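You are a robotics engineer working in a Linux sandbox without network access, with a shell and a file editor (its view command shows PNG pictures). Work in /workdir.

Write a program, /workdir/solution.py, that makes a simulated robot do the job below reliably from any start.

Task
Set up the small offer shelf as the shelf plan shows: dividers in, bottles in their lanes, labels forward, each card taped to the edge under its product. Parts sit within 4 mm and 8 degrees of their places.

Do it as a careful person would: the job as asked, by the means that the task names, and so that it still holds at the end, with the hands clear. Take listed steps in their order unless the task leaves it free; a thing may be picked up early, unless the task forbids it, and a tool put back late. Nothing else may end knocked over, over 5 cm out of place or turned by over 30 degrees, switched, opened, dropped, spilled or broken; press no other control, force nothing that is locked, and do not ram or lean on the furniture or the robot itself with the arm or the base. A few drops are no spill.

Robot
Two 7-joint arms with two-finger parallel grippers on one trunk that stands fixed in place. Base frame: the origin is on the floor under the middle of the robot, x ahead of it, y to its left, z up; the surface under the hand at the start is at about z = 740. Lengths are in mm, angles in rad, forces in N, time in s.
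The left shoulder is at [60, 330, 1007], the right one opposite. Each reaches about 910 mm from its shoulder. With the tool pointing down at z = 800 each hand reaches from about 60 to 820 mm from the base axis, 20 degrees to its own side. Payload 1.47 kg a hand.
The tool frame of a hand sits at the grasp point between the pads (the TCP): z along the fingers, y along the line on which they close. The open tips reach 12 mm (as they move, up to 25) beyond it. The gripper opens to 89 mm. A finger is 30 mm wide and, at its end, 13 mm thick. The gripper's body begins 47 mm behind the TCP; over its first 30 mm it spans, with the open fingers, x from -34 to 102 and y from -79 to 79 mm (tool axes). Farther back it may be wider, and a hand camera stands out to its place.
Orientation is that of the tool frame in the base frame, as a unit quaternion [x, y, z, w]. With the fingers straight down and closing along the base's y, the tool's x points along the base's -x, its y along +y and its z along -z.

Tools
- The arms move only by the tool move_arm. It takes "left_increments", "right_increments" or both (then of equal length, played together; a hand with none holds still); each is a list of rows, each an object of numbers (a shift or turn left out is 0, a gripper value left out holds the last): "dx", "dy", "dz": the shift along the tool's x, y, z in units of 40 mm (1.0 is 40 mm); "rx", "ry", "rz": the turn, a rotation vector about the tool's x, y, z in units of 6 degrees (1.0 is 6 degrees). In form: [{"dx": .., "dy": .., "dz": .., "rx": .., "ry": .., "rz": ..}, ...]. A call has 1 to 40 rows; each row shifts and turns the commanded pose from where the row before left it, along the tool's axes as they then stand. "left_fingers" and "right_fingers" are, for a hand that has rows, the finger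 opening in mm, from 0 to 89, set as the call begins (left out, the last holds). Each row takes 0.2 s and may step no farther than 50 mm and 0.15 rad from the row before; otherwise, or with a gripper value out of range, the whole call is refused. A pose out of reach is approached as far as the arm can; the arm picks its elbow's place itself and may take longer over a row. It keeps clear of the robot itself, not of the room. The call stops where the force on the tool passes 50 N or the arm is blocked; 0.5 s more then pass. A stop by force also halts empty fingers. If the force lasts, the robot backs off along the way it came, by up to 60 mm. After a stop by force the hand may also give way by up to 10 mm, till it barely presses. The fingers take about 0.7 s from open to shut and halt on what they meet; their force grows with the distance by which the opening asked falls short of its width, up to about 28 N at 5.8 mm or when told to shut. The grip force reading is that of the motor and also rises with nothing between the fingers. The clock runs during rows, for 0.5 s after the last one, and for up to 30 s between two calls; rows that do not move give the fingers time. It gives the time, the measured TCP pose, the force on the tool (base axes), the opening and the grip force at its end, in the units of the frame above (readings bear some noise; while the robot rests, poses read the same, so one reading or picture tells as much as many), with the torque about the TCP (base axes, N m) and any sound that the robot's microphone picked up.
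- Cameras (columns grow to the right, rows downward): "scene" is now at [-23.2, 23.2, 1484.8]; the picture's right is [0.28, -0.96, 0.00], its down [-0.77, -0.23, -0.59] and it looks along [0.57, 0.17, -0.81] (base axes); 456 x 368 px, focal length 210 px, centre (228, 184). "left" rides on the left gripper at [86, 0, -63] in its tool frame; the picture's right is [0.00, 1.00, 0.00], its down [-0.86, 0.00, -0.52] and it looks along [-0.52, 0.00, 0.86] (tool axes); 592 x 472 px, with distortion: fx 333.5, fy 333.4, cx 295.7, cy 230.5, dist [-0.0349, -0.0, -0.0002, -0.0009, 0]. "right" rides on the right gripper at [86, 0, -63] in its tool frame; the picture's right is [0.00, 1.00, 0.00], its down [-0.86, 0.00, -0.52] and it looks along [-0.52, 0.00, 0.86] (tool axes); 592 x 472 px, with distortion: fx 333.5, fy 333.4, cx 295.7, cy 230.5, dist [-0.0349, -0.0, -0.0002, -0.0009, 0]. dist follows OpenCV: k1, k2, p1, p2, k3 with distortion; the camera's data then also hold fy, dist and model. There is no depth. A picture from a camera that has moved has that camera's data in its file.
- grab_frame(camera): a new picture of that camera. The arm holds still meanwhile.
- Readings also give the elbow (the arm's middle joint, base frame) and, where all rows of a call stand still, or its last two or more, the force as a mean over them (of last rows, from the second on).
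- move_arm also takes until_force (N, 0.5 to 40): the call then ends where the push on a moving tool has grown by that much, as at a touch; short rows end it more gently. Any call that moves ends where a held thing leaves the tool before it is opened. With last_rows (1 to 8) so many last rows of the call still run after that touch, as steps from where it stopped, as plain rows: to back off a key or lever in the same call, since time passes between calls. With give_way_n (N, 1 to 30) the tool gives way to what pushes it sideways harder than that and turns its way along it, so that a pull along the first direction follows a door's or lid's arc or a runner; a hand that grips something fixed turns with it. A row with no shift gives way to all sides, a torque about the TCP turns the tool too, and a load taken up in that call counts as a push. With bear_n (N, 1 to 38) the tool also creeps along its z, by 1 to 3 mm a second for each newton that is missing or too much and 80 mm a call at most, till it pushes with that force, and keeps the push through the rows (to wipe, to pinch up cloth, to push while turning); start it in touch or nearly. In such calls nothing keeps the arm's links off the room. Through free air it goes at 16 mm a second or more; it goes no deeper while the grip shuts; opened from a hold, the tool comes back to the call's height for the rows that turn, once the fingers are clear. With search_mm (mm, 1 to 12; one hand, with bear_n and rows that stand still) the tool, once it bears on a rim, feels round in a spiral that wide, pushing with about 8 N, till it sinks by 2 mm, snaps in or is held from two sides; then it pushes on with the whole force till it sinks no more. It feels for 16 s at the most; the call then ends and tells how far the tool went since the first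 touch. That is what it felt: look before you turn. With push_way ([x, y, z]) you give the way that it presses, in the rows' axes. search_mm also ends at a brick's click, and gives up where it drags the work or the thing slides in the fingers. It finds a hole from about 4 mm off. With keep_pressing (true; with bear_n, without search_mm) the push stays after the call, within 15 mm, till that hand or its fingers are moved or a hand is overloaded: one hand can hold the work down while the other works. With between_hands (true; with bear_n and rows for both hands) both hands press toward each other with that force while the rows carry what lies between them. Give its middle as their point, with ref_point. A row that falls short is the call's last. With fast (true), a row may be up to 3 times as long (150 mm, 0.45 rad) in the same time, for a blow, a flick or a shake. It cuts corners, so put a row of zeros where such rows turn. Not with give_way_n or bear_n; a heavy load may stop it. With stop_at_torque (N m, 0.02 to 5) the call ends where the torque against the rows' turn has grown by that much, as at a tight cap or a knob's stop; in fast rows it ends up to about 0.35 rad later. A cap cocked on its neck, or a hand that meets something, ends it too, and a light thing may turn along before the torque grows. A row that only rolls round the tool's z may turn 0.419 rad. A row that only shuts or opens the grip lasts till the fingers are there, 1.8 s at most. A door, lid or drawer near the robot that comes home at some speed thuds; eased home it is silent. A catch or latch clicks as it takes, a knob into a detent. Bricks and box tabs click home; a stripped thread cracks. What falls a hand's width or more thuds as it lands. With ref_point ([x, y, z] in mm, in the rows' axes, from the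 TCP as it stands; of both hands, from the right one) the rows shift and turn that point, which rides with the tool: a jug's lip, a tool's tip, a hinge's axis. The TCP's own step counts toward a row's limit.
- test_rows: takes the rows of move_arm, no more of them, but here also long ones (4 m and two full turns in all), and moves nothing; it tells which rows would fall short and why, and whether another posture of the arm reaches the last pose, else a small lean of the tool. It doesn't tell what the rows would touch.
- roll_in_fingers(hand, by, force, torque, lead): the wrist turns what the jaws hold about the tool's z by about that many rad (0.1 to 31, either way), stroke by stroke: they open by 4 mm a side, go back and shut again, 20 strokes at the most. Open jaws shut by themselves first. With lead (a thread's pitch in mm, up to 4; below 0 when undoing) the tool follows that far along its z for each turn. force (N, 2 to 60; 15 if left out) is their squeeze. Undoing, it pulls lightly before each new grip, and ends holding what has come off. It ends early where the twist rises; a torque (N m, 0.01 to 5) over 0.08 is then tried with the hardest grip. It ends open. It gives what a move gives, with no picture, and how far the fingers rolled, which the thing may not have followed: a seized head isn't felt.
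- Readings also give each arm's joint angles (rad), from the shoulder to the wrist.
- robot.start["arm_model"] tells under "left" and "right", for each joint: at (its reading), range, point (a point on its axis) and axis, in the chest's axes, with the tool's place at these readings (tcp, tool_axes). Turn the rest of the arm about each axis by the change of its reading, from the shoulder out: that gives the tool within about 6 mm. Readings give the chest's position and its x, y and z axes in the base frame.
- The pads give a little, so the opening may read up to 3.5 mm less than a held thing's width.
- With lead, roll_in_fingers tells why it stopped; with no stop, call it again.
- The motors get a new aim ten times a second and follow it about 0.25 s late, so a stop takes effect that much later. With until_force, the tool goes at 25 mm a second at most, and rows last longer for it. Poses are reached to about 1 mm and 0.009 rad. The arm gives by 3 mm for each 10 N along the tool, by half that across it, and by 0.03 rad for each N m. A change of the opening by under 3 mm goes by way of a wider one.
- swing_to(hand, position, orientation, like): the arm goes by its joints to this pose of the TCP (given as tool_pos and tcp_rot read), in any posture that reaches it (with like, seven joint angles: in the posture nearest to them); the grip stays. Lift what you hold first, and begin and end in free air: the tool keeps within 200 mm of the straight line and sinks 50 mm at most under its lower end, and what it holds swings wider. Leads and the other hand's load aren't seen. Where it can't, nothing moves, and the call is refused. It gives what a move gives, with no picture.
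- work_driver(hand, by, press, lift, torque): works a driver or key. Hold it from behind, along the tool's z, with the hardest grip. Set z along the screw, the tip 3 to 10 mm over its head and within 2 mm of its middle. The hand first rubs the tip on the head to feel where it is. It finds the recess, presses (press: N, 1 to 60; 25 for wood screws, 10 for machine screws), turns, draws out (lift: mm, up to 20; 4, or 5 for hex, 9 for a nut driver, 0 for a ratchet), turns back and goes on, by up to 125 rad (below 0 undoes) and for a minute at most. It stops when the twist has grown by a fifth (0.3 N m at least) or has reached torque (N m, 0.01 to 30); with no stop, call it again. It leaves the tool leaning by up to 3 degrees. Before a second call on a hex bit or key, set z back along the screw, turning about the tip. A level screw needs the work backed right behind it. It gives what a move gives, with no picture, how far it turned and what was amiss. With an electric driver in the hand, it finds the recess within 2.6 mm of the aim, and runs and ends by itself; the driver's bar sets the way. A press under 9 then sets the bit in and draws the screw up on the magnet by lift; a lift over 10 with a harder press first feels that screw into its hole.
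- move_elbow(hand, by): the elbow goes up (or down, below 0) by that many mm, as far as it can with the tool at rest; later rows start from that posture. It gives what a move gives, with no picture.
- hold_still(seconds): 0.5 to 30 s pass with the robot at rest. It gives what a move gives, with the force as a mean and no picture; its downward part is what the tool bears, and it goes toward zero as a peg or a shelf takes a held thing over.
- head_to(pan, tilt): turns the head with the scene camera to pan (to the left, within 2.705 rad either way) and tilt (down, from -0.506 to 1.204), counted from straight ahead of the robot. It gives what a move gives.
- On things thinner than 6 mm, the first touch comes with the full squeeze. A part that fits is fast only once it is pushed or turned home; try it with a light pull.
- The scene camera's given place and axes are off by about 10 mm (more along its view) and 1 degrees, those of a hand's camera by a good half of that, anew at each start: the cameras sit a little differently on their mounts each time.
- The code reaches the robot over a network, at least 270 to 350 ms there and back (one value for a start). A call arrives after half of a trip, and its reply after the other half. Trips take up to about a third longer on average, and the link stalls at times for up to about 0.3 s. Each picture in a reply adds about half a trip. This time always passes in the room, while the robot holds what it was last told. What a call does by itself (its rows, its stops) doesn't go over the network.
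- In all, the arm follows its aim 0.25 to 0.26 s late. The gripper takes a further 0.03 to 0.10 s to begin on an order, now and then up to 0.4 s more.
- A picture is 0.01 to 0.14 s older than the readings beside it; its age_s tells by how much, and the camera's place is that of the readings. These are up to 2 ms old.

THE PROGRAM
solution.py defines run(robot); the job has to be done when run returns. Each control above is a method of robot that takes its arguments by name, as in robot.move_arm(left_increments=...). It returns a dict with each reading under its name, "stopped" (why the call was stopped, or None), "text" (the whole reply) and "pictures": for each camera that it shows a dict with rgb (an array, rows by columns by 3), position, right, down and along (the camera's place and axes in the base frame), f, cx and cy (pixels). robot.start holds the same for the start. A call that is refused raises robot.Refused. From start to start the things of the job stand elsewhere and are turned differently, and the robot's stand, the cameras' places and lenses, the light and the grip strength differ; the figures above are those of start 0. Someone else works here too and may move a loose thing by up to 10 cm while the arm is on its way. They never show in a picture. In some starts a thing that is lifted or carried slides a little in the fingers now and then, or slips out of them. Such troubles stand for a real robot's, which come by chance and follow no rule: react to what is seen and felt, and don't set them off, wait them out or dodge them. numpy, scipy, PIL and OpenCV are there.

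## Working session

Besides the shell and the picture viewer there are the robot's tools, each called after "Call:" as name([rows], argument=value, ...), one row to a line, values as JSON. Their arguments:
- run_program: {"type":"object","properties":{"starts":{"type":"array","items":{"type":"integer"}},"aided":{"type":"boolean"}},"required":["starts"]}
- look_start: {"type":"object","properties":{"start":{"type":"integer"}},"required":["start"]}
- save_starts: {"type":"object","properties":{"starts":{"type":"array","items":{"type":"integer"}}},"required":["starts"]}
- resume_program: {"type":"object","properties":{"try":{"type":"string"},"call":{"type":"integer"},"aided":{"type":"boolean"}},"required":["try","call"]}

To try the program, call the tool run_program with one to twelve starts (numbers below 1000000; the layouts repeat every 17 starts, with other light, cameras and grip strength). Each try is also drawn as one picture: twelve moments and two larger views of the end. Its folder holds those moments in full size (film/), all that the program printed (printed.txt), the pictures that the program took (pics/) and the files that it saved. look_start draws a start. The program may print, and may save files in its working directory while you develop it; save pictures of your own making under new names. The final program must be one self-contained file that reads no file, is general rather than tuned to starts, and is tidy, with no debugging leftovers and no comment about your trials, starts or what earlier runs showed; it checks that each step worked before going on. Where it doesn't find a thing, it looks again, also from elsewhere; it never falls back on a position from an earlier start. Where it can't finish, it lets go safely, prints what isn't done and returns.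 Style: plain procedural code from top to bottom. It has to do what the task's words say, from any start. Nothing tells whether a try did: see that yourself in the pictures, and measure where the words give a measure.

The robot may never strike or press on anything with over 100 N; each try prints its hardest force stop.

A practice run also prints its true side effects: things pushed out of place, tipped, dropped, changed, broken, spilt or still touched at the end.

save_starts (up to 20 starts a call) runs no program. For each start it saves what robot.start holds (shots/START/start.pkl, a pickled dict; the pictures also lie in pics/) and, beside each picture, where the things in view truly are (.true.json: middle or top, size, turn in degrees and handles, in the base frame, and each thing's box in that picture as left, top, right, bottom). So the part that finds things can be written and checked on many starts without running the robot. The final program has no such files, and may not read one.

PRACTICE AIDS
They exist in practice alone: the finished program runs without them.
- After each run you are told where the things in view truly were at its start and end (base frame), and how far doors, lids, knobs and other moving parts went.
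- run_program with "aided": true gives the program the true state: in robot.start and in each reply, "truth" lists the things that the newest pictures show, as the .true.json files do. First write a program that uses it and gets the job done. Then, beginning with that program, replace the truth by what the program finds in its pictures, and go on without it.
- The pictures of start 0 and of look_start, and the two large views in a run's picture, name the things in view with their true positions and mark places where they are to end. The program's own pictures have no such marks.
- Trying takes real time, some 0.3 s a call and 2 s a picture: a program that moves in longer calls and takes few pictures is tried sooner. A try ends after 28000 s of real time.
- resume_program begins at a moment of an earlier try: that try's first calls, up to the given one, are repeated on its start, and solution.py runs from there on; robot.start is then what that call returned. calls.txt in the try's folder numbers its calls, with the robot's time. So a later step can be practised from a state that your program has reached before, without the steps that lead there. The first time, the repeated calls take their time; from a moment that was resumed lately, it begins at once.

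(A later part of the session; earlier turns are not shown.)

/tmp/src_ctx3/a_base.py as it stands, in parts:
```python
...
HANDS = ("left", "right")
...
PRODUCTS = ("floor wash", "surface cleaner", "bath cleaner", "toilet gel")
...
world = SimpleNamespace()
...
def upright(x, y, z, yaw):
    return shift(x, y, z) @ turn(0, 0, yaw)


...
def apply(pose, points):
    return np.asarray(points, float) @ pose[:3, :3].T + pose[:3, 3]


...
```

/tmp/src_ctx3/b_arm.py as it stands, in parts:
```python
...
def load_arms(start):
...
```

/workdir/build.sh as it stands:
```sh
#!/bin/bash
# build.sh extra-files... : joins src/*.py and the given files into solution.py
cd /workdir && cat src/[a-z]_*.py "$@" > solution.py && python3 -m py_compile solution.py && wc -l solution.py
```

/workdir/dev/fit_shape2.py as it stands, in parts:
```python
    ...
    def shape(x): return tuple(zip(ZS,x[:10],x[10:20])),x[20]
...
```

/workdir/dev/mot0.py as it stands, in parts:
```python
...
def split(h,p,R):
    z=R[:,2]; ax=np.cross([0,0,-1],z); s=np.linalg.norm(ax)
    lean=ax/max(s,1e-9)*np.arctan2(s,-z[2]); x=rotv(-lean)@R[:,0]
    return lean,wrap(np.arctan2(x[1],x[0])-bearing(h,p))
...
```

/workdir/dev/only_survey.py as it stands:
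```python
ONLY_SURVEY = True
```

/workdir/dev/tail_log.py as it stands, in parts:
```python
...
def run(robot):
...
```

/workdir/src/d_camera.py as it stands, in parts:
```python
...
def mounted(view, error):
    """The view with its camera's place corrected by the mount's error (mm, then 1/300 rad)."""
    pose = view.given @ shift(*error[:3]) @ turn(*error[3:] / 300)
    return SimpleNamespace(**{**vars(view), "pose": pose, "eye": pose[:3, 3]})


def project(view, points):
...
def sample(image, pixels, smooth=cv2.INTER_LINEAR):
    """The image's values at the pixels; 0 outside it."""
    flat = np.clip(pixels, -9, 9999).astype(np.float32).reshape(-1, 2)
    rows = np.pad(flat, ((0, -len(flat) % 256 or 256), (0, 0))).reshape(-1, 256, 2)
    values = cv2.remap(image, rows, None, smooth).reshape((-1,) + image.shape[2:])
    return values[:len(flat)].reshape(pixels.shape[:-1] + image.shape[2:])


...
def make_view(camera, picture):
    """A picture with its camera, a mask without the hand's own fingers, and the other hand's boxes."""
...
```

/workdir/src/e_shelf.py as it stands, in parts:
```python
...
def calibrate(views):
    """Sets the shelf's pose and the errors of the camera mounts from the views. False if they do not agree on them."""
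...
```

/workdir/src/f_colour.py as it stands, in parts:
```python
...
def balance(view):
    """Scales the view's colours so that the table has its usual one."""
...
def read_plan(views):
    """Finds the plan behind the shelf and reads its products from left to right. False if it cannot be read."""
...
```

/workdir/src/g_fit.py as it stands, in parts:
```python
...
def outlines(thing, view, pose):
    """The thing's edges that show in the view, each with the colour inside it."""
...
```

```bash
cd /workdir; cat src/i_handle.py src/j_job.py dev/tail_log.py
```

```text
# ---------------------------------------------------------------- taking things

def name_of(thing):
    return "divider" if thing.kind == "divider" else f"{thing.product} {thing.kind}"


def holds(hand):
    width = world.grasp[hand].width
    return max(width - 4.5, 0.45 * width) <= world.reading[hand + "_width"] <= 1.05 * width + 1.5


def check_hold(hand):
    if not holds(hand):
        raise RuntimeError(f"the {name_of(world.load[hand])} is not between the fingers")


def load_pose(hand):
    return pose_of(hand) @ inverse(world.grasp[hand].pose)


def backed_off(hand, pose):
    """The pose drawn back along the fingers, as far as the arm reaches."""
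    poses = [pose @ shift(0, 0, -back) for back in (60, 50, 42, 35)]
    return next((each for each in poses if stretch(hand, each) < 642), poses[-1])


def grip(hand, thing, grasp, goal):
    """Goes in along the fingers and shuts them; the pads centre the thing and set it square to themselves."""
    near = goal @ shift(0, 0, -min(12 if thing.kind == "card" else 42, distance(world.aim[hand], goal)))
    must(glide(hand, near))
    settle(hand, near, 1.5)
    if grasp.width > 50 and thing.kind == "divider":
        if glide(hand, goal @ shift(0, 0, 5), 2.0, until_force=3):
            must(glide(hand, world.aim[hand] @ shift(0, 0, -3.5)))
    else:
        must(glide(hand, goal, 5.0, until_force=5))
        settle(hand, goal, 0.7 if thing.kind == "card" else 1.0)
    set_fingers(hand, 0)
    off = inverse(thing.pose @ grasp.pose) @ pose_of(hand)
    gripped = grasp.pose @ shift(off[0, 3], 0, off[2, 3]) @ turn(0, rotation_vector(off)[1], 0)
    world.load[hand], world.grasp[hand] = thing, SimpleNamespace(**{**vars(grasp), "pose": gripped})
    thing.views, thing.pressed = [], False
    check_hold(hand)


def take(hand, thing, grasp):
    """Grips the thing and lifts it clear of what it stands on or in."""
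    travel(hand, backed_off(hand, reach_for(hand, thing, thing.pose, grasp)), grasp.width + grasp.play)
    confirm(thing, [photograph(hand)], slack_of(thing, thing.pose))
    grip(hand, thing, grasp, reach_for(hand, thing, thing.pose, grasp))
    if thing.kind == "card" and thing.pose[2, 3] > world.shelf[2, 3]:
        must(nudge(hand, -12 * world.shelf[:3, 0], 2.0))
    must(nudge(hand, (0, 0, LIFT[thing.kind]), 8.0))
    check_hold(hand)


def inspect_load(hand, views):
    """Finds from the views how the thing sits in the fingers now; gives how far it has slid, in mm."""
    thing, guess, pads = world.load[hand], load_pose(hand), pose_of(hand) @ shift(0, 0, 13)
    slack = np.array([20, 0.7, 20, 0.3, 0.3, 0.3] if thing.kind == "bottle" else [20, 0.7, 20, 0.01, 0.5, 0.01])
    if thing.kind != "bottle" and len(views) < 2 and world.grasp[hand].width < 50:
        return 0.0
    fit = best_fit(thing, views, [guess @ turn(0, 0, spin) for spin in (0, 0.2, -0.2)[:3 if thing.kind == "bottle" else 1]], slack, pads)
    if fit.share < 0.7:
        slid = [shift(0, 0, -down) @ pads @ turn(0, swing, 0) @ inverse(pads) @ guess
                for down in (0, 8, 16, 25) for swing in (0, 0.15, -0.15, 0.35, -0.35, 0.6, -0.6)]
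        other = best_fit(thing, views, slid, slack, pads)
        fit = other if other.share > fit.share + 0.08 else fit
    note("load", thing, fit, guess)
    if fit.share < 0.45:
        return 0.0
    world.grasp[hand].pose = inverse(fit.pose) @ pose_of(hand)
    return distance(guess, fit.pose) + 50 * angle_between(guess, fit.pose)


def hand_over(hand):
    """Passes a divider that was picked up askew to the other hand, which grips it by the top edge."""
    thing, other = world.load[hand], OTHER[hand]
    inspect_load(hand, [photograph(hand)])
    for place, grasp in meetings(hand)[:12]:
        poses = way_to(hand, place @ world.grasp[hand].pose)
        if poses is not None:
            break
    else:
        raise RuntimeError("the hands find no place to meet")
    must(play(hand, poses, rest=3))
    check_hold(hand)
    travel(other, backed_off(other, load_pose(hand) @ grasp.pose), grasp.width + grasp.play)
    inspect_load(hand, [photograph(hand), photograph(other)])
    thing.pose = load_pose(hand)
    grip(other, thing, grasp, thing.pose @ grasp.pose)
    release(hand)
    return other


# ---------------------------------------------------------------- leaving things

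def release(hand):
    set_fingers(hand, world.grasp[hand].width + 12)
    world.load[hand] = None
    must(glide(hand, backed_off(hand, world.aim[hand]), 12.0))


def stand_bottle(hand, place, watch):
    """Lowers the bottle until it stands, and again with a correction if it is not then in its place."""
    for _ in range(3):
        above = shift(0, 0, load_pose(hand)[2, 3] - place[2, 3]) @ place @ world.grasp[hand].pose
        must(glide(hand, above))
        settle(hand, above, 0.9)
        nudge(hand, (0, 0, place[2, 3] + 7 - load_pose(hand)[2, 3]), 4.0, until_force=2.5) or nudge(hand, (0, 0, -13), 1.0, until_force=2.5)
        check_hold(hand)
        inspect_load(hand, watch())
        if distance(load_pose(hand), place) < 2.4 and angle_between(load_pose(hand), place) < 0.05:
            return
        must(nudge(hand, (0, 0, 10)))
    raise RuntimeError("the bottle does not come to stand in its place")


def insert_divider(hand, place, watch):
    """Lowers the divider into its slot, feeling for it a little to each side if it meets the deck."""
    glide(hand, shift(0, 0, 18) @ place @ world.grasp[hand].pose, 5.0, until_force=5)
    for across, along in ((0, 0), (0, 1.5), (0, -1.5), (1.2, 0), (-1.2, 0), (0, 3), (0, -3)):
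        check_hold(hand)
        inspect_load(hand, watch())
        seated = place @ world.grasp[hand].pose
        above = shift(*place[:3, :3] @ (across, along, 15)) @ seated
        must(glide(hand, above, 8.0))
        settle(hand, above, 0.6)
        nudge(hand, (0, 0, -19), 1.5, until_force=5)
        check_hold(hand)
        if pose_of(hand)[2, 3] - seated[2, 3] < 4:
            return
        must(nudge(hand, (0, 0, 5)))
    raise RuntimeError("the divider does not go into its slot")


def stick_card(hand, place, watch):
    """Brings the card's tape against the shelf's edge and presses it flat there."""
    for height in (14, 4, 4):
        above = place @ shift(-6, 0, height) @ world.grasp[hand].pose
        must(glide(hand, above, 8.0))
        settle(hand, above, 1.0)
        check_hold(hand)
        if inspect_load(hand, watch()) < 3 and height < 5:
            break
    before = place @ shift(-5, 0, 0) @ world.grasp[hand].pose
    tips = apply(before, grid((-15, 15), (0,), (25.1,)))[:, 2].min()
    before = shift(0, 0, max(world.shelf[2, 3] + 1.2 - tips, 0)) @ before
    settle(hand, before, 0.6)
    inward = place[:3, 0]
    if not nudge(hand, 11 * inward, 1.0, until_force=5):
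        raise RuntimeError("the card does not meet the shelf's edge")
    if (pose_of(hand)[:3, 3] - before[:3, 3]) @ inward < 2:
        world.grasp[hand].pose = shift(0, 0, 1.5) @ world.grasp[hand].pose
        raise RuntimeError("the card is held off the shelf's edge")
    must(nudge(hand, 2.5 * inward, 1.0, rest=3))
    for _ in range(3):
        twist = world.reading[hand + "_torque"][2]
        note("press", world.reading[hand + "_contact_force"], twist)
        if abs(twist) < 0.12:
            break
        must(glide(hand, world.aim[hand] @ turn(0, 0, -np.clip(0.04 * twist, -0.02, 0.02)), rest=3))
    must(nudge(hand, -1.5 * inward, 1.0))


def set_down(hand, place):
    """Carries the held thing to the place and lets it go there. For a plate, the other hand's camera watches."""
    thing = world.load[hand]
    travel(hand, entry(thing, place, obstacles()) @ world.grasp[hand].pose)
    check_hold(hand)
    cameras = [hand]
    if thing.kind != "bottle" and look_at_face(OTHER[hand], thing, shift(0, 0, 25) @ place, 290.0) is not None:
        cameras.append(OTHER[hand])

    def watch():
        return [photograph(camera) for camera in cameras]

    if inspect_load(hand, watch()) > 8:
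        if effort(hand, thing, place, world.grasp[hand], obstacles(), False) == np.inf:
            raise RuntimeError(f"the {name_of(thing)} has slid too far in the fingers")
        must(glide(hand, entry(thing, place, obstacles()) @ world.grasp[hand].pose, 8.0))
    {"bottle": stand_bottle, "divider": insert_divider, "card": stick_card}[thing.kind](hand, place, watch)
    level = set_level(thing, load_pose(hand))
    thing.pose = load_pose(hand) if level is None else level
    release(hand)
    if thing.kind == "card":
        set_fingers(hand, 0)
        if holds(hand):
            world.load[hand] = thing
            raise RuntimeError(f"the {name_of(thing)} has stuck to a finger")
    confirm(thing, watch(), PLACED[thing.kind])


def retreat(hand):
    """Draws the hand back from whatever it has met."""
    if world.load[hand] is None:
        glide(hand, backed_off(hand, world.aim[hand]), 12.0)
        return
    if world.load[hand].kind == "card":
        nudge(hand, -8 * world.shelf[:3, 0], 2.0)
    nudge(hand, (0, 0, 25), 8.0)


def deliver(hand, wanted):
    """Sets the held thing down in the wanted place or, where that fails, at a stopover."""
    thing, tries = world.load[hand], 0
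    places = [wanted, wanted @ turn(0, 0, np.pi)] * 2 if thing.kind == "divider" else [wanted] * 2
    for place in places + stopovers(thing, load_pose(hand)[:3, 3]):
        if tries < 5 and effort(hand, thing, place, world.grasp[hand], obstacles(), False) < np.inf:
            try:
                return set_down(hand, place)
            except RuntimeError as trouble:
                if world.load[hand] is None or not holds(hand):
                    raise
                report(trouble)
                retreat(hand)
                park(OTHER[hand])
                tries += 1
    raise RuntimeError(f"no place is found for the {name_of(thing)}")


def press_card(thing, hands):
    """Presses the tape home with the fingertips, in the middle and toward both ends."""
    inward, room = world.shelf[:3, 0], obstacles(thing)
    for hand, lean, spin in itertools.product(hands, (0.6, 0.45, 0.3), (0, np.pi)):
        tip = thing.pose @ shift(0, 0, -24) @ turn(0, -lean, 0) @ turn(0, 0, spin) @ DOWN @ shift(-15 * np.cos(spin), 0, -24.5)
        ready, start = shift(*-12 * inward) @ tip, shift(*-32 * inward + (0, 0, 30)) @ tip
        if (all(easy_joints(hand, pose) is not None for pose in (tip, start, ready @ shift(0, 0, -70)))
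                and gaps(carried(hand_balls(46), [ready, start]), room).min() > 8):
            break
    else:
        return
    park(OTHER[hand])
    travel(hand, start, 0)
    for opening in (0, 46):
        must(glide(hand, ready, fingers=opening, rest=4))
        if not nudge(hand, 22 * inward, 1.5, until_force=12):
            raise RuntimeError("the fingertips do not meet the card")
        must(glide(hand, ready, 6.0, rest=0))
    must(glide(hand, ready @ shift(0, 0, -70)))


# ---------------------------------------------------------------- the job

# How far a thing that was just set down, or is checked at the end, is expected to be from where it was left.
PLACED = {"bottle": np.array([10, 10, 0.4, 0.003, 0.003, 0.01]), "divider": np.array([1, 3, 5, 0.05, 0.03, 0.02]),
          "card": np.array([0.5, 10, 10, 0.2, 0.02, 0.02])}


def report(trouble):
    print(f"{world.reading['clock']:.0f} s: {trouble}")


def begin(robot):
    world.robot, world.reading = robot, robot.start
    load_arms(robot.start)
    world.aim = {hand: pose_of(hand) for hand in HANDS}
    world.opening = {hand: world.reading[hand + "_width"] for hand in HANDS}
    world.load, world.grasp = dict.fromkeys(HANDS), dict.fromkeys(HANDS)
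    world.mount = {camera: np.zeros(6) for camera in (*HANDS, "scene")}
    world.shelf, world.plan, world.stands, world.unseen, world.cast = None, None, [], [], {}
    kinds = [("divider", None)] * 5 + [(kind, product) for kind in ("bottle", "bottle", "card") for product in PRODUCTS]
    world.things = [SimpleNamespace(kind=kind, product=product, searches=0, failures=0) for kind, product in kinds]
    for thing in world.things:
        lose(thing, np.array([500.0, 0, TABLE_Z]))


def lay_out():
    """Notes the places that the plan asks for, and the part of the table on which things are known to stand."""
    places = [("divider", None, slot_place(index)) for index in range(5)]
    places += [("bottle", product, bottle_place(lane, x)) for x in BOTTLE_DEPTHS for lane, product in enumerate(world.lanes)]
    places += [("card", product, card_place(lane)) for lane, product in enumerate(world.lanes)]
    world.places = [SimpleNamespace(kind=kind, product=product, pose=pose, failures=0) for kind, product, pose in places]
    spots = [each.pose[:2, 3] for each in world.things + world.places if each.pose is not None]
    world.table = cv2.convexHull(np.array(spots, np.float32))


def sits(thing, place):
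    if thing.pose is None or (thing.kind, thing.product) != (place.kind, place.product):
        return False
    off = inverse(place.pose) @ thing.pose
    off = off @ turn(0, 0, np.pi) if thing.kind == "divider" and off[0, 0] < 0 else off
    return np.abs(apply(off, MIDDLE[thing.kind]) - MIDDLE[thing.kind]).max() < 3.2 and angle_between(off, np.eye(4)) < 0.1


def open_places():
    return [place for place in world.places if not any(sits(thing, place) for thing in world.things)]


def next_move():
    """The thing to move next and its place: dividers from left to right, then bottles from the back, then cards."""
    moves = []
    for place in [place for place in open_places() if place.failures < 6]:
        earlier = world.places[:next(i for i, each in enumerate(world.places) if each is place)]
        if moves and (place.kind == "divider" or place.kind != moves[0][2].kind):
            continue
        if place.kind == "bottle" and any(each is move[2] for each in earlier for move in moves if each.product == place.product):
            continue
        for thing in world.things:
            alike = thing.pose is not None and (thing.kind, thing.product) == (place.kind, place.product)
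            if alike and not any(sits(thing, each) for each in earlier):
                x, y, z = apply(inverse(world.shelf), thing.pose[:3, 3])
                if thing.kind == "divider":
                    rank = min([leg[0] for leg in plan_move(thing, place.pose)], default=50) + 3 * any(sits(thing, each) for each in world.places)
                elif thing.kind == "bottle":
                    rank = -20 * (z > -50 or not stands(thing.pose)) - 10 * (x > 150 and y < 260) + place.pose[1, 3] / 100 + x / 1000
                else:
                    rank = -x / 100
                moves.append((rank + 25 * thing.failures, thing, place))
    return min(moves, key=lambda move: move[0], default=(0, None, None))[1:]


def move_thing(thing, place):
    """Moves the thing one leg toward its place. False if no way is found."""
    if thing.kind != "divider" or not stands(thing.pose):
        study(thing)
    for _, hand, grasp, leg_end in plan_move(thing, place.pose)[:10]:
        park(OTHER[hand])
        start = backed_off(hand, reach_for(hand, thing, thing.pose, grasp))
        if way_to(hand, start, grasp.width + grasp.play) is not None and (leg_end is None or can_carry(hand, thing, grasp, leg_end)):
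            break
    else:
        return False
    take(hand, thing, grasp)
    if leg_end is None:
        hand, leg_end = hand_over(hand), place.pose
        park(OTHER[hand])
    deliver(hand, leg_end)
    if thing.kind == "card" and sits(thing, place):
        press_card(thing, (hand, OTHER[hand]))
    return True


def recover(thing):
    """Empties the hands, setting down what they still hold, and draws them back; the thing is then looked for anew."""
    for hand in HANDS:
        near = pose_of(hand)[:3, 3]
        if world.load[hand] is not None:
            if holds(hand):
                nudge(hand, (0, 0, TABLE_Z + 10 - near[2]), 4.0, until_force=3)
            lose(world.load[hand], near)
            set_fingers(hand, world.grasp[hand].width + 12)
            world.load[hand] = None
        if not is_parked(hand):
            retreat(hand)
            nudge(hand, (0, 0, np.clip(world.shelf[2, 3] + 200 - pose_of(hand)[2, 3], 0, 120)))
    if thing is not None and thing.pose is not None:
        lose(thing, middle_of(thing))


def inspect_shelf():
    """Checks all the things on the shelf from the front and from above."""
    views = []
    for y in (110, -110):
        views += look_round(50, y, ((-250, 0, 190), (-10, 0, 380)))
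    review(views, lambda thing: PLACED[thing.kind] * ((1, 1, 1, 1, 1, 3) if thing.kind == "bottle" else 1))
    for thing, view in itertools.product(world.things, views):
        if thing.kind == "bottle" and thing.pose is not None:
            read_label(thing, view)


def run(robot):
    begin(robot)
    try:
        survey()
    except RuntimeError as trouble:
        report(trouble)
        print("Not done: nothing was set up.")
        return
    lay_out()
    inspected = False
    for _ in range(70):
        thing = place = None
        try:
            if lost_things():
                search()
            thing, place = next_move()
            if thing is None and inspected:
                break
            inspected = thing is None
            if inspected:
                inspect_shelf()
            elif not move_thing(thing, place):
                report(f"no way is found to move the {name_of(thing)}")
                thing.failures += 1
                place.failures += 1
        except RuntimeError as trouble:
            report(trouble)
            recover(thing)
            if place is not None:
                place.failures += 1
    for hand in HANDS:
        poses = way_to(hand, park_pose(hand))
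        if poses is not None:
            play(hand, poses)
    missing = [name_of(place) for place in open_places()]
    print("Not done, out of place: " + ", ".join(missing) if missing else "The shelf is set up.")


# ---- development only
import pickle, time, copy
np.set_printoptions(precision=2, suppress=True, linewidth=170)
LOG = dict(n=0, truth=None, calls=0, focus=None)
def light(t): return SimpleNamespace(**{k: v for k, v in vars(t).items() if k != 'views'}, views=[])
def state():
    d = {k: v for k, v in vars(world).items() if k not in ('robot', 'reading', 'things', 'load', 'dbg', 'arm')}
    d['things'] = [light(t) for t in world.things]
    d['load'] = {h: next((l for l, t in zip(d['things'], world.things) if t is world.load[h]), None) for h in HANDS}
    d['focus'] = next((l for l, t in zip(d['things'], world.things) if t is LOG['focus']), None)
    return d
def out(*a):
    with open('moves.txt', 'a') as o: print(*a, file=o)
def note(what, *a):
    if what in ('confirm', 'review', 'load'):
        t, f = a[:2]; ref = a[2] if what == 'load' else t.pose; e = inverse(ref) @ f.pose
        out('##', 'v%d' % LOG['n'], what, name_of(t), '%.2f' % f.share, f.agree, f.expected, 'd', e[:3, 3], np.degrees(rotation_vector(e)), 'mid', apply(f.pose, MIDDLE[t.kind]))
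        if what == 'load' and (distance(ref, f.pose) > 4 or angle_between(ref, f.pose) > .07 or f.share < .5): print('  v%d load' % LOG['n'], name_of(t), '%.2f' % f.share, e[:3, 3].round(), np.degrees(rotation_vector(e)).round())
    else: out('##', what, *a)
_report = report
def report(trouble):
    print('%.0f s c%d v%d: %s' % (world.reading['clock'], LOG['calls'], LOG['n'], str(trouble)[:110])); out('## TROUBLE', trouble)
    pickle.dump(state(), open('s%03d.pkl' % LOG['calls'], 'wb'))
_move_thing = move_thing
def move_thing(thing, place):
    LOG['focus'] = thing; out('## MOVE', name_of(thing), apply(inverse(world.shelf), thing.pose[:3, 3]), '->', apply(inverse(world.shelf), place.pose[:3, 3]))
    return _move_thing(thing, place)
_locate = locate
def locate(thing, views, anyhow):
    _locate(thing, views, anyhow); f = world.dbg
    out('## locate', 'v%d' % LOG['n'], name_of(thing), f and ('%.2f %.2f' % (f.share, f.likely)), thing.pose is not None and (middle_of(thing), np.degrees(tilt_of(thing.pose))))
    if anyhow or thing.pose is None: print('  v%d locate' % LOG['n'], name_of(thing), 'no' if thing.pose is None else (middle_of(thing).round().tolist(), round(np.degrees(tilt_of(thing.pose)))))
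_lay_out = lay_out
def lay_out():
    _lay_out(); pickle.dump(state(), open('survey.pkl', 'wb'))
    if globals().get('ONLY_SURVEY'): raise KeyError('survey only')
class Spy:
    def __init__(self, robot):
        self._r = robot; self.start = robot.start; self.Refused = robot.Refused
    def __getattr__(self, name):
        f = getattr(self._r, name)
        def call(**a):
            r = f(**a); LOG['calls'] += 1
            if name == 'grab_frame':
                LOG['n'] += 1; LOG['truth'] = r.get('truth')
                cam = a['camera']
                pic = dict(r['pictures'][cam]); pic['rgb'] = cv2.imencode('.png', pic['rgb'], [cv2.IMWRITE_PNG_COMPRESSION, 1])[1]
                import sys
                tag = []; fr = sys._getframe(1)
                while fr and len(tag) < 9: tag.append(fr.f_code.co_name); fr = fr.f_back
                pickle.dump(dict(state(), camera=cam, picture=pic, truth=r.get('truth'), call=LOG['calls'], tag=tag,
                                 reading={k: v for k, v in world.reading.items() if k not in ('pictures', 'truth', 'arm_model')}), open('v%03d.pkl' % LOG['n'], 'wb'))
                out(LOG['calls'], 'pic v%d' % LOG['n'], cam, tag[1:4])
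            else:
                extra = [l for l in r['text'].split('\n') if not l.startswith(('left_', 'right_', 'clock', 'chest', 'head pan', 'left joints', 'right joints'))]
                for h in [h for h in HANDS if h + '_increments' in a or a.get('hand') == h]:
                    out(LOG['calls'], name, 't=%.1f' % r['clock'], h[0], len(a.get(h + '_increments', [])), np.array(r[h + '_tool_pos']), 'w', r[h + '_width'], 'F', r[h + '_contact_force'],
                        'q', np.array(r[h + '_joint angles']).round(1).tolist(), r['stopped'] or '', extra or '')
            return r
        return call
_run = run
def run(robot):
    t = time.time(); c = time.process_time()
    try:
        _run(Spy(robot))
    except Exception as e:
        import traceback
        print('CRASH', repr(e)[:150], [(f.name, f.lineno) for f in traceback.extract_tb(e.__traceback__)][2:])
    finally:
        pickle.dump(state(), open('end.pkl', 'wb'))
        print('[dev] real %.0f s, cpu %.0f s, calls %d, pictures %d, clock %.0f' % (time.time() - t, time.process_time() - c, LOG['calls'], LOG['n'], world.reading['clock']))
```

```bash
cd /workdir; ./build.sh dev/tail_log.py dev/only_survey.py; cat dev/lib.py; ls runs; df -h /workdir | tail -1
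```

```text
1888 solution.py
import pickle,glob,sys,time,os
os.chdir('/workdir')
exec(''.join(open(f).read() for f in sorted(glob.glob('src/[a-z]_*.py'))))
np.set_printoptions(precision=1,suppress=True,linewidth=170)
world.mount={k:np.zeros(6) for k in ('left','right','scene')}; world.unseen=[]; world.cast={}; world.things=[]; world.load=dict.fromkeys(HANDS); world.grasp=dict.fromkeys(HANDS)
load_arms(pickle.load(open('shots/0/start.pkl','rb')))
def rec(f):
    r=pickle.load(open(f,'rb')); r['picture']['rgb']=cv2.imdecode(r['picture']['rgb'],1); r['file']=f; return r
def view_of(r):
    c=r['camera']; world.reading=r['reading']
    v=make_view(c,r['picture']) if c=='scene' else make_view(c,r['picture'],pose_of(c),r['reading'][c+'_width'])
    v.rec=r; return v
def load_run(d,n=None):
    fs=sorted(glob.glob(d+'/v*.pkl')); last=pickle.load(open(fs[-1],'rb'))
    world.mount=last['mount']; world.shelf=last['shelf']
    if not np.any(world.mount['left']):
        vs=[view_of(rec(f)) for f in fs]; calibrate([vs[i] for i in (1,2,3,4,7,8,9,10)])
    world.cast={}; world.things=[]; world.plan=world.shelf@shift(255,0,0)@turn(0,PLAN_LEAN,0)
    return [balance(view_of(rec(f))) for f in fs[:n]]
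def show(ims,cols,name='a',gamma=.75):
    h=max(i.shape[0] for i in ims); w=max(i.shape[1] for i in ims)
    ims=[np.repeat(i[...,None],3,2) if i.ndim==2 else i for i in ims]
    ims=[np.pad(255*(np.clip(i,0,255)/255.)**gamma,((0,h-i.shape[0]),(0,w-i.shape[1]),(0,0))).astype(np.uint8) for i in ims]
    while len(ims)%cols: ims.append(ims[0]*0)
    cv2.imwrite('pics/%s.png'%name,np.vstack([np.hstack(ims[i:i+cols]) for i in range(0,len(ims),cols)])[:,:,::-1])
def face(v,T,ys,zs,img=None):
    Z,Y=np.meshgrid(zs,ys,indexing='ij'); P=np.stack([0*Y,Y,Z],-1)
    return sample(v.rgb if img is None else img,project(v,apply(T,P)))
def pic(run,i):
    r=rec('runs/%s/v%03d.pkl'%(run,i)); im=r['picture']['rgb'].astype(np.float32); im=im*200/np.percentile(im,90)
    im=np.ascontiguousarray(im); cv2.putText(im,'%s v%d'%(run[4:],i),(5,16),0,.55,(255,0,255),2); return im
def pics(lst,cols=3,scale=.75,name='a'):
    show([cv2.resize(pic(*x),None,fx=scale,fy=scale,interpolation=cv2.INTER_AREA) for x in lst],cols,name)
import json
GOOD=[d for d in sorted(glob.glob('runs/01[56]_start*')) if not d.endswith(('start16','start7'))]
def truths(r):
    T=r['truth']; return (T['things'] if isinstance(T,dict) else T) or []
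def tpose(t,deck=844.4):
    yaw=np.radians(t['yaw']); c=t['centre']
    if 'bottle' in t['name']: return upright(c[0],c[1],740 if c[2]<818 else deck if abs(c[2]-921)<1.1 else c[2]-76.5,yaw+np.pi/2)
    if 'divider' in t['name']: return upright(c[0],c[1],803 if c[2]==775 else deck+43 if c[2]==860 else c[2]+27.5,yaw)
    return upright(c[0],c[1],c[2]+32,yaw+np.pi/2)
def tthing(t):
    return SimpleNamespace(kind=t['name'].split()[-1],product=next((p for p in PRODUCTS if p in t['name']),None),pose=tpose(t),truth=t)
def tthings(r): return [tthing(t) for t in truths(r) if t['name'].split()[-1] in('bottle','divider','card')]
def each_view(runs,want=lambda r:True):
    """yields balanced views with world set to the truth of that moment"""
    for d in runs:
        fs=sorted(glob.glob(d+'/v*.pkl')); last=pickle.load(open(fs[-1],'rb'))
        world.mount=last['mount']; world.shelf=last['shelf']; world.cast={}; world.things=[]; world.plan=last.get('plan',None)
        if world.plan is None: world.plan=world.shelf@shift(275,0,0)@turn(0,PLAN_LEAN,0)
        for k in (1,7): balance(view_of(rec(fs[k])))
        for f in fs:
            r=pickle.load(open(f,'rb')); r['file']=f
            if not want(r): continue
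            r['picture']['rgb']=cv2.imdecode(r['picture']['rgb'],1); world.things=tthings(r)
            yield balance(view_of(r))
def overlay(v,t,pose,zoom=3,half=70,room=None):
    c=project(v,apply(pose,(0,0,85 if t.kind=='bottle' else -30))).astype(int); im=np.pad(v.rgb,((300,300),(300,300),(0,0)))
    c=np.clip(c,-100,(690,570)); o=c-half
    im=cv2.resize(im[o[1]+300:o[1]+300+2*half,o[0]+300:o[0]+300+2*half],None,fx=zoom,fy=zoom,interpolation=cv2.INTER_CUBIC)
    for rows,_ in outlines(t,v,pose):
        for p in project(v,apply(pose,rows[:,:3])): cv2.circle(im,tuple((((p-o+.5)*zoom-.5)*16).astype(int).tolist()),14,(255,0,0),-1,8,4)
    return im
002_start1
003_start0
004_start0
005_start0
006_start0
007_start0
008_start0
009_start0
010_start0
011_start0
012_start0
013_start0
013_start13
013_start2
014_start0
014_start1
014_start4
015_start0
015_start1
015_start4
016_start10
016_start11
016_start13
016_start14
016_start16
016_start2
016_start3
016_start5
016_start6
016_start7
016_start8
016_start9
017_start0
017_start6
018_start0
018_start6
/dev/vda        252G  3.0G   79G   4% /
```

Call:
run_program(starts=[0,1], aided=true)

```text
start 0: the program ran to its end; ended at 141 s after 39 calls; force stops 0; side effects: none; picture: runs/019_start0/film.png
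truly, at the start (base frame, mm): shelf divider middle [344.0, -190.0, 775.0], turned -5.0 degrees; shelf divider middle [393.0, -194.0, 775.0], turned -5.0 degrees; shelf divider middle [443.0, -199.0, 775.0], turned -5.0 degrees; shelf divider middle [493.0, -203.0, 775.0], turned -5.0 degrees; shelf divider middle [543.0, -207.0, 775.0], turned -5.0 degrees; small floor wash bottle middle [776.0, 468.0, 816.0], turned -133.0 degrees; small floor wash bottle middle [654.0, 454.0, 816.0], turned 163.0 degrees; small surface cleaner bottle middle [698.0, 539.0, 816.0], turned -15.0 degrees; small surface cleaner bottle middle [431.0, 301.0, 816.0], turned -151.0 degrees; small bath cleaner bottle middle [664.0, 173.0, 816.0], turned 113.0 degrees; small bath cleaner bottle middle [501.0, 426.0, 816.0], turned 168.0 degrees; small toilet gel bottle middle [419.0, 544.0, 816.0], turned 44.0 degrees; small toilet gel bottle middle [530.0, 536.0, 816.0], turned -27.0 degrees; floor wash card middle [321.0, 88.0, 778.0], turned -92.0 degrees; surface cleaner card middle [328.0, 311.0, 778.0], turned -92.0 degrees; bath cleaner card middle [317.0, -24.0, 778.0], turned -92.0 degrees
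truly, at the end (base frame, mm): shelf divider middle [344.0, -190.0, 775.0], turned -5.0 degrees; shelf divider middle [393.0, -194.0, 775.0], turned -5.0 degrees; shelf divider middle [443.0, -199.0, 775.0], turned -5.0 degrees; shelf divider middle [493.0, -203.0, 775.0], turned -5.0 degrees; shelf divider middle [543.0, -207.0, 775.0], turned -5.0 degrees; small floor wash bottle middle [776.0, 468.0, 816.0], turned -133.0 degrees; small floor wash bottle middle [654.0, 454.0, 816.0], turned 163.0 degrees; small surface cleaner bottle middle [698.0, 539.0, 816.0], turned -15.0 degrees; small surface cleaner bottle middle [431.0, 301.0, 816.0], turned -151.0 degrees; small bath cleaner bottle middle [664.0, 173.0, 816.0], turned 113.0 degrees; small bath cleaner bottle middle [501.0, 426.0, 816.0], turned 168.0 degrees; small toilet gel bottle middle [419.0, 544.0, 816.0], turned 44.0 degrees; small toilet gel bottle middle [530.0, 536.0, 816.0], turned -27.0 degrees; floor wash card middle [321.0, 88.0, 778.0], turned -92.0 degrees; bath cleaner card middle [317.0, -24.0, 778.0], turned -92.0 degrees; toilet gel card middle [324.0, 199.0, 778.0], turned -92.0 degrees
  v16 locate floor wash card no
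CRASH KeyError('survey only') [('lay_out', 1852)]
[dev] real 230 s, cpu 48 s, calls 39, pictures 16, clock 140

start 1: the program ran to its end; ended at 227 s after 74 calls; force stops 0; side effects: none; picture: runs/019_start1/film.png
truly, at the start (base frame, mm): shelf divider middle [445.0, -400.0, 775.0], turned 4.0 degrees; shelf divider middle [495.0, -397.0, 775.0], turned 4.0 degrees; shelf divider middle [545.0, -394.0, 775.0], turned 4.0 degrees; shelf divider middle [595.0, -391.0, 775.0], turned 4.0 degrees; shelf divider middle [645.0, -388.0, 775.0], turned 4.0 degrees; small floor wash bottle middle [364.0, 212.0, 816.0], turned -143.0 degrees; small floor wash bottle middle [736.0, 375.0, 816.0], turned -62.0 degrees; small surface cleaner bottle middle [438.0, 293.0, 816.0], turned 36.0 degrees; small surface cleaner bottle middle [392.0, -19.0, 816.0], turned 139.0 degrees; small bath cleaner bottle middle [651.0, 268.0, 816.0], turned -141.0 degrees; small bath cleaner bottle middle [314.0, 299.0, 816.0], turned -54.0 degrees; small toilet gel bottle middle [554.0, 333.0, 816.0], turned 147.0 degrees; small toilet gel bottle middle [625.0, 170.0, 816.0], turned 23.0 degrees; floor wash card middle [279.0, -187.0, 778.0], turned -95.0 degrees; surface cleaner card middle [300.0, 36.0, 778.0], turned -95.0 degrees; bath cleaner card middle [268.0, -299.0, 778.0], turned -95.0 degrees
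truly, at the end (base frame, mm): shelf divider middle [445.0, -400.0, 775.0], turned 4.0 degrees; shelf divider middle [495.0, -397.0, 775.0], turned 4.0 degrees; shelf divider middle [545.0, -394.0, 775.0], turned 4.0 degrees; shelf divider middle [595.0, -391.0, 775.0], turned 4.0 degrees; shelf divider middle [645.0, -388.0, 775.0], turned 4.0 degrees; small floor wash bottle middle [364.0, 212.0, 816.0], turned -143.0 degrees; small floor wash bottle middle [736.0, 375.0, 816.0], turned -62.0 degrees; small surface cleaner bottle middle [438.0, 293.0, 816.0], turned 36.0 degrees; small surface cleaner bottle middle [392.0, -19.0, 816.0], turned 139.0 degrees; small bath cleaner bottle middle [651.0, 268.0, 816.0], turned -141.0 degrees; small bath cleaner bottle middle [314.0, 299.0, 816.0], turned -54.0 degrees; small toilet gel bottle middle [554.0, 333.0, 816.0], turned 147.0 degrees; small toilet gel bottle middle [625.0, 170.0, 816.0], turned 23.0 degrees; surface cleaner card middle [300.0, 36.0, 778.0], turned -95.0 degrees; card holder middle [285.0, -132.0, 750.0], turned -95.0 degrees; shelf plan middle [758.0, -97.0, 914.0], turned -87.0 degrees
227 s c74 v27: the shelf or its plan is not found
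Not done: nothing was set up.
[dev] real 330 s, cpu 31 s, calls 74, pictures 27, clock 227
```

```bash
cd /workdir; cut -c1-170 runs/019_start0/moves.txt | head -70; ls runs/019_start0; cut -c1-150 runs/019_start1/moves.txt | head -30
```

```text
1 move_arm t=7.3 l 32 [ 378.9  558.8 1132.3] w 89.0 F [-0.4, -0.4, -0.1] q [-0.1, -0.3, -0.4, 1.8, -0.1, 1.6, 0.1]  
2 move_arm t=14.7 r 32 [ 380.6 -559.6 1131.2] w 88.8 F [-0.3, -0.2, 0.0] q [-0.4, -0.3, -0.2, 1.8, -0.0, 1.6, 0.0]  
4 pic v1 scene ['survey', 'run', 'run']
5 move_arm t=21.6 l 15 [ 505.7  228.9 1082.7] w 89.0 F [-0.1, 0.3, 0.4] q [0.3, -0.5, -0.1, 2.4, 0.1, 0.6, -0.1]  
6 pic v2 left ['look_from', 'look', 'survey']
7 move_arm t=26.4 l 16 [533.6 307.7 971.8] w 89.0 F [-0.1, 0.0, 0.2] q [0.9, -0.1, -1.1, 2.2, 0.7, 1.0, -1.9]  
8 pic v3 left ['look_from', 'look', 'survey']
9 move_arm t=34.6 l 32 [528.5 227.6 980. ] w 89.0 F [-0.3, -0.3, -0.6] q [0.6, -0.0, -0.2, 2.1, -0.6, 1.1, 2.0]  
10 pic v4 left ['look_from', 'look', 'survey']
11 move_arm t=38.2 l 10 [ 470.6  180.8 1081.2] w 89.0 F [-1.0, 0.4, -0.1] q [0.6, -0.5, 0.0, 2.4, -1.0, 1.0, 2.8]  
12 pic v5 left ['look_from', 'look', 'survey']
13 move_arm t=43.4 l 18 [ 378.2  559.4 1131.6] w 89.0 F [-1.4, 0.4, -1.0] q [0.9, -0.8, -1.0, 1.8, -0.6, 1.8, 0.6]  
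14 swing_to t=46.2 l 0 [ 378.4  559.3 1131.1] w 89.0 F [0.1, -0.1, 0.3] q [-0.6, -0.3, -0.0, 1.8, 0.0, 1.6, -0.0]  
15 move_arm t=51.0 r 19 [ 498.6   44.7 1081.7] w 88.8 F [0.1, 0.4, 0.0] q [0.2, -0.1, 0.5, 2.1, 0.2, 0.5, -0.2]  
16 pic v6 right ['look_from', 'look', 'survey']
17 move_arm t=56.4 r 19 [554.4  -9.5 976.1] w 88.8 F [-0.1, -1.3, -0.8] q [-0.0, 0.4, 0.5, 1.7, 0.5, 1.1, -1.9]  
18 pic v7 right ['look_from', 'look', 'survey']
19 move_arm t=65.0 r 35 [504.9  54.7 976.1] w 88.8 F [0.2, 0.2, 0.5] q [0.9, 0.4, 0.0, 1.7, -0.6, 1.2, 2.0]  
20 pic v8 right ['look_from', 'look', 'survey']
21 move_arm t=69.4 r 14 [ 442.8   89.2 1051.6] w 88.8 F [0.2, 0.2, 0.2] q [1.1, 0.1, 0.1, 2.1, -1.6, 1.1, 2.5]  
22 pic v9 right ['look_from', 'look', 'survey']
23 move_arm t=82.2 r 10 [ 421.  -198.9 1006. ] w 88.8 F [0.3, -1.1, -0.7] q [0.9, -0.7, -0.3, 2.7, -1.2, 0.9, 1.7]  
24 pic v10 right ['look_from', 'look', 'look_round']
25 move_arm t=85.4 r 8 [ 531.2 -184.3 1045.3] w 88.8 F [-0.1, 0.1, -0.1] q [1.1, -0.2, -0.7, 2.0, -0.5, 1.1, 0.9]  
26 pic v11 right ['look_from', 'look', 'look_round']
27 swing_to t=87.9 r 0 [ 531.  -184.1 1045.3] w 88.8 F [0.3, 0.0, -0.3] q [0.4, -0.1, -0.0, 2.1, -0.4, 1.0, 0.8]  
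28 move_arm t=91.6 r 13 [ 381.4 -557.4 1128.4] w 88.8 F [0.0, 0.6, 0.7] q [0.1, -0.3, -0.6, 1.8, -0.2, 1.6, 0.2]  
29 swing_to t=93.6 r 0 [ 381.8 -557.7 1128.4] w 88.8 F [-0.7, 0.3, 0.6] q [-0.6, -0.3, -0.0, 1.9, -0.0, 1.6, -0.0]  
30 move_arm t=96.5 l 10 [ 334.9  449.8 1071. ] w 89.0 F [0.7, -0.3, 0.7] q [-0.5, -1.3, 0.1, 2.9, 0.2, 0.8, -0.0]  
31 pic v12 left ['look_from', 'look', 'look_round']
32 move_arm t=100.1 l 10 [ 614.2  461.8 1082.1] w 89.0 F [-0.2, 0.3, 0.2] q [-0.4, -0.1, 0.2, 2.1, 0.1, 0.5, -0.1]  
33 pic v13 left ['look_from', 'look', 'look_round']
## locate v13 floor wash bottle 0.80 0.79 (array([776.28, 467.87, 815.96]), np.float64(0.04052894977793024))
## locate v13 surface cleaner bottle 0.83 0.69 (array([431.79, 300.65, 815.88]), np.float64(0.021367817936094848))
## locate v13 bath cleaner bottle 0.84 0.62 (array([664.69, 172.4 , 815.93]), np.float64(0.04637017399574802))
## locate v13 toilet gel bottle 0.83 0.52 (array([530.78, 535.97, 815.88]), np.float64(0.009977929557347266))
## locate v13 floor wash bottle 0.85 0.83 (array([654.61, 453.83, 815.91]), np.float64(0.015562305435825527))
## locate v13 surface cleaner bottle 0.81 0.80 (array([698.54, 538.86, 815.96]), np.float64(0.03978150002619356))
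## locate v13 bath cleaner bottle 0.76 0.62 (array([501.87, 425.36, 815.93]), np.float64(0.057985863996355844))
## locate v13 toilet gel bottle 0.74 0.24 (array([419.13, 543.99, 815.98]), np.float64(0.016756748736093712))
34 move_arm t=132.3 l 28 [281.1 320.7 962.1] w 89.0 F [0.3, 0.2, -0.5] q [0.1, -1.1, -0.4, 2.9, 0.1, 1.2, -2.4]  
35 pic v14 left ['look_from', 'look', 'look_round']
36 move_arm t=136.7 l 14 [260.2 138.6 936.6] w 89.0 F [0.3, 0.0, 0.2] q [0.6, -0.9, 0.3, 2.8, 0.0, 1.0, -2.4]  
37 pic v15 left ['look_from', 'look', 'look_round']
38 move_arm t=140.1 l 9 [257.   21.9 930.8] w 89.0 F [0.4, -0.1, 0.1] q [0.6, -0.6, 0.5, 2.8, 0.3, 0.5, -2.0]  
39 pic v16 left ['look_from', 'look', 'look_round']
## locate v16 floor wash card 0.80 0.33 False
## locate v16 surface cleaner card 0.80 0.54 (array([328.81, 311.32, 777.92]), np.float64(3.1141396469252274))
## locate v16 bath cleaner card 0.91 0.60 (array([318.04, -24.58, 778.02]), np.float64(3.1737430998563783))
## locate v16 toilet gel card 0.73 0.44 (array([324.89, 199.39, 777.95]), np.float64(2.8842370372645267))
## locate v16 divider 0.88 1.00 (array([ 390.93, -194.84,  775.83]), np.float64(7.795872981258515))
## locate v16 divider 0.78 1.00 (array([ 494.88, -203.47,  775.53]), np.float64(1.3002933358378725))
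## locate v16 divider 0.88 1.00 (array([ 444.72, -198.91,  775.57]), np.float64(0.39598212464039095))
## locate v16 divider 0.74 1.00 (array([ 544.02, -207.76,  775.59]), np.float64(0.09446190525611053))
## locate v16 divider 0.69 0.77 (array([ 346.01, -190.08,  775.49]), np.float64(1.901654332616254))
calls.txt
end.pkl
film
film.png
moves.txt
pics
printed.txt
solution.py
survey.pkl
v001.pkl
v002.pkl
v003.pkl
v004.pkl
v005.pkl
v006.pkl
v007.pkl
v008.pkl
v009.pkl
v010.pkl
v011.pkl
v012.pkl
v013.pkl
v014.pkl
v015.pkl
v016.pkl
1 move_arm t=7.3 l 32 [ 380.8  560.3 1129.9] w 88.9 F [-0.5, -0.4, -0.1] q [-0.3, -0.3, -0.3, 1.8, -0.1, 1.6, 0.1]  
2 move_arm t=14.6 r 32 [ 381.2 -560.  1129.8] w 88.9 F [-1.0, 0.1, 0.4] q [-0.0, -0.3, -0.5, 1.8, -0.1, 1.6, 0.1]  
3 swing_to t=16.4 r 0 [ 381.3 -560.3 1129.3] w 88.9 F [0.8, -0.6, -0.5] q [-0.6, -0.3, -0.0, 1.8, -0.0, 1.6, -0.0]  
5 pic v1 scene ['survey', 'run', 'run']
6 move_arm t=22.9 l 17 [ 434.1   99.  1083. ] w 88.9 F [0.5, -0.1, -0.1] q [0.3, -0.6, 0.2, 2.5, 0.3, 0.6, -0.2]  
7 pic v2 left ['look_from', 'look', 'survey']
8 move_arm t=28.3 l 19 [492.6 147.9 975.1] w 88.9 F [0.3, 0.1, 0.5] q [0.6, -0.0, -0.4, 2.2, 0.7, 1.1, -2.1]  
9 pic v3 left ['look_from', 'look', 'survey']
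10 move_arm t=36.2 l 32 [451.7  81.1 975.6] w 88.9 F [0.6, 0.2, 0.3] q [0.4, -0.1, 0.4, 2.3, -0.6, 0.9, 1.9]  
11 pic v4 left ['look_from', 'look', 'survey']
12 move_arm t=40.6 l 15 [ 392.1   54.2 1048.4] w 88.9 F [0.3, -0.2, 0.3] q [0.3, -0.6, 0.6, 2.7, -1.6, 0.6, 2.5]  
13 pic v5 left ['look_from', 'look', 'survey']
14 move_arm t=45.4 l 17 [ 380.5  559.3 1129.1] w 88.9 F [0.2, 0.3, 0.5] q [0.8, -0.7, -1.0, 1.8, -0.6, 1.7, 0.5]  
15 swing_to t=48.1 l 0 [ 380.8  559.2 1129.1] w 88.9 F [0.6, -0.4, 0.4] q [-0.6, -0.3, -0.0, 1.8, 0.0, 1.6, -0.0]  
16 move_arm t=52.4 r 17 [ 441.9 -107.  1082. ] w 88.9 F [0.0, 0.1, -0.5] q [-0.0, -0.6, 0.5, 2.5, 0.5, 0.7, -0.4]  
17 pic v6 right ['look_from', 'look', 'survey']
18 swing_to t=54.6 r 0 [ 442.  -107.5 1081.5] w 88.9 F [0.5, -0.4, 0.5] q [0.5, -0.6, 0.0, 2.5, 0.0, 0.6, 0.0]  
19 move_arm t=59.3 r 19 [ 491.2 -173.3  975.7] w 88.9 F [0.9, 0.1, 1.0] q [1.1, -0.1, -1.0, 2.2, 0.6, 1.1, -2.0]  
20 pic v7 right ['look_from', 'look', 'survey']
21 move_arm t=67.1 r 32 [ 453.4 -104.1  975.2] w 88.9 F [-0.3, -0.5, 0.1] q [0.6, -0.2, 0.1, 2.3, -0.7, 1.0, 2.0]  
22 pic v8 right ['look_from', 'look', 'survey']
23 move_arm t=71.4 r 14 [ 391.8  -71.2 1050.8] w 88.9 F [0.1, 0.1, 0.9] q [0.6, -0.6, 0.4, 2.7, -1.5, 0.8, 2.5]  
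24 pic v9 right ['look_from', 'look', 'survey']
25 move_arm t=84.4 r 15 [ 380.1 -559.6 1132.2] w 88.9 F [-0.5, -0.4, -0.2] q [0.9, -0.8, -1.0, 1.8, -0.6, 1.8, 0.6]  
26 swing_to t=87.2 r 0 [ 380.2 -559.4 1131.7] w 88.9 F [0.4, -0.7, 0.5] q [-0.6, -0.3, -0.0, 1.8, -0.0, 1.6, -0.0]  
28 pic v10 scene ['survey', 'run', 'run']
29 move_arm t=93.5 l 16 [ 455.2   96.9 1085.5] w 88.9 F [0.3, -0.1, 0.4] q [-0.1, -0.5, 0.5, 2.3, 0.5, 0.8, -0.4]  
30 pic v11 left ['look_from', 'look', 'survey']
31 swing_to t=95.7 l 0 [ 455.2   96.6 1085.3] w 88.9 F [-1.8, 0.2, 0.0] q [0.5, -0.5, 0.0, 2.4, 0.1, 0.7, -0.1]  
32 move_arm t=100.4 l 19 [509.8 151.2 972.6] w 88.9 F [-0.9, 0.2, 0.0] q [0.6, 0.1, -0.5, 2.0, 0.7, 1.3, -2.0]  
```

```bash
cd /workdir; cat > dev/lib.py <<'EOF'
import pickle,glob,sys,time,os,json
os.chdir('/workdir')
exec(''.join(open(f).read() for f in sorted(glob.glob('src/[a-z]_*.py'))))
np.set_printoptions(precision=1,suppress=True,linewidth=170)
def note(*a): pass
world.mount={k:np.zeros(6) for k in ('left','right','scene')}; world.unseen=[]; world.cast={}; world.things=[]; world.load=dict.fromkeys(HANDS); world.grasp=dict.fromkeys(HANDS); world.stands=[]; world.plan=None; world.shelf=None
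load_arms(pickle.load(open('shots/0/start.pkl','rb')))
def fn(run,i): return 'runs/%s/v%03d.pkl'%(run,i)
def rec(f):
    r=pickle.load(open(f,'rb')); r['picture']['rgb']=cv2.imdecode(r['picture']['rgb'],1); r['file']=f; return r
def restore(r):
    for k,v in r.items():
        if k not in ('picture','camera','truth','call','tag','file'): setattr(world,k,v)
def view_of(r,bal=True):
    keep=getattr(world,'reading',None); world.reading=r['reading']
    v=make_view(r['camera'],r['picture']); v.rec=r
    return balance(v) if bal and world.shelf is not None else v
def at(run,i,ids=()):
    """restores the state at picture i and gives the views of ids (default: i)"""
    r=rec(fn(run,i)); restore(r); vs=[view_of(rec(fn(run,k))) for k in (ids or [i])]; world.reading=r['reading']; return vs
def show(ims,cols,name='a',gamma=.75):
    h=max(i.shape[0] for i in ims); w=max(i.shape[1] for i in ims)
    ims=[np.repeat(i[...,None],3,2) if i.ndim==2 else i for i in ims]
    ims=[np.pad(255*(np.clip(i,0,255)/255.)**gamma,((0,h-i.shape[0]),(0,w-i.shape[1]),(0,0))).astype(np.uint8) for i in ims]
    while len(ims)%cols: ims.append(ims[0]*0)
    cv2.imwrite('pics/%s.png'%name,np.vstack([np.hstack(ims[i:i+cols]) for i in range(0,len(ims),cols)])[:,:,::-1])
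def face(v,T,ys,zs,img=None):
    Z,Y=np.meshgrid(zs,ys,indexing='ij'); P=np.stack([0*Y,Y,Z],-1)
    return sample(v.rgb if img is None else img,project(v,apply(T,P)))
def pic(run,i):
    r=rec(fn(run,i)); im=r['picture']['rgb'].astype(np.float32); im=im*200/np.percentile(im,90)
    im=np.ascontiguousarray(im); cv2.putText(im,'%s v%d %s'%(run[4:],i,r['camera'][0]),(5,16),0,.55,(255,0,255),2); return im
def pics(lst,cols=3,scale=.75,name='a'):
    show([cv2.resize(pic(*x),None,fx=scale,fy=scale,interpolation=cv2.INTER_AREA) for x in lst],cols,name)
def truths(r):
    T=r['truth']; return (T['things'] if isinstance(T,dict) else T) or []
def tpose(t,deck=844.4):
    yaw=np.radians(t['yaw']); c=t['centre']
    if 'bottle' in t['name']: return upright(c[0],c[1],740 if c[2]<818 else deck if abs(c[2]-921)<1.1 else c[2]-76.5,yaw+np.pi/2)
    if 'divider' in t['name']: return upright(c[0],c[1],803 if c[2]==775 else deck+43 if c[2]==860 else c[2]+27.5,yaw)
    return upright(c[0],c[1],c[2]+32,yaw+np.pi/2)
def tthing(t):
    return SimpleNamespace(kind=t['name'].split()[-1],product=next((p for p in PRODUCTS if p in t['name']),None),pose=tpose(t),truth=t,views=[])
def tthings(r): return [tthing(t) for t in truths(r) if t['name'].split()[-1] in('bottle','divider','card')]
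def overlay(v,t,pose,zoom=3,half=70,room=None):
    c=project(v,apply(pose,(0,0,85 if t.kind=='bottle' else -30))).astype(int); im=np.pad(v.rgb,((300,300),(300,300),(0,0)))
    c=np.clip(c,-100,(690,570)); o=c-half
    im=cv2.resize(im[o[1]+300:o[1]+300+2*half,o[0]+300:o[0]+300+2*half],None,fx=zoom,fy=zoom,interpolation=cv2.INTER_CUBIC)
    for rows,_ in outlines(t,v,pose):
        for p in project(v,apply(pose,rows[:,:3])): cv2.circle(im,tuple((((p-o+.5)*zoom-.5)*16).astype(int).tolist()),14,(255,0,0),-1,8,4)
    return im
EOF
cat > /tmp/t.py <<'EOF'
exec(open('/workdir/dev/lib.py').read())
pics([('019_start1',i) for i in (1,2,3,4,5,9)]+[('019_start0',i) for i in (14,15,16)])
vs=at('019_start1',9,range(2,10))
print(world.shelf[:3,3],world.mount)
print(calibrate(vs),world.dbg,world.shelf[:3,3],world.mount)
vs=[mounted(v,world.mount[v.camera]) for v in vs]
print(read_plan(vs))
EOF
export OMP_NUM_THREADS=1 OPENBLAS_NUM_THREADS=1; python3 /tmp/t.py
```

```text
[420.9 -12.6 844.4] {'left': array([0., 0., 0., 0., 0., 0.]), 'right': array([0., 0., 0., 0., 0., 0.]), 'scene': array([0., 0., 0., 0., 0., 0.])}
True [np.float64(0.69), np.float64(0.69), np.float64(0.35), np.float64(0.31)] [419.9  -8.5 844.6] {'left': array([-4.7,  2.1,  2.1,  1. , -0.2, -0.7]), 'right': array([ 3.8,  0.7, -5.5,  0.7,  0.3,  3. ]), 'scene': array([0., 0., 0., 0., 0., 0.])}
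False
```

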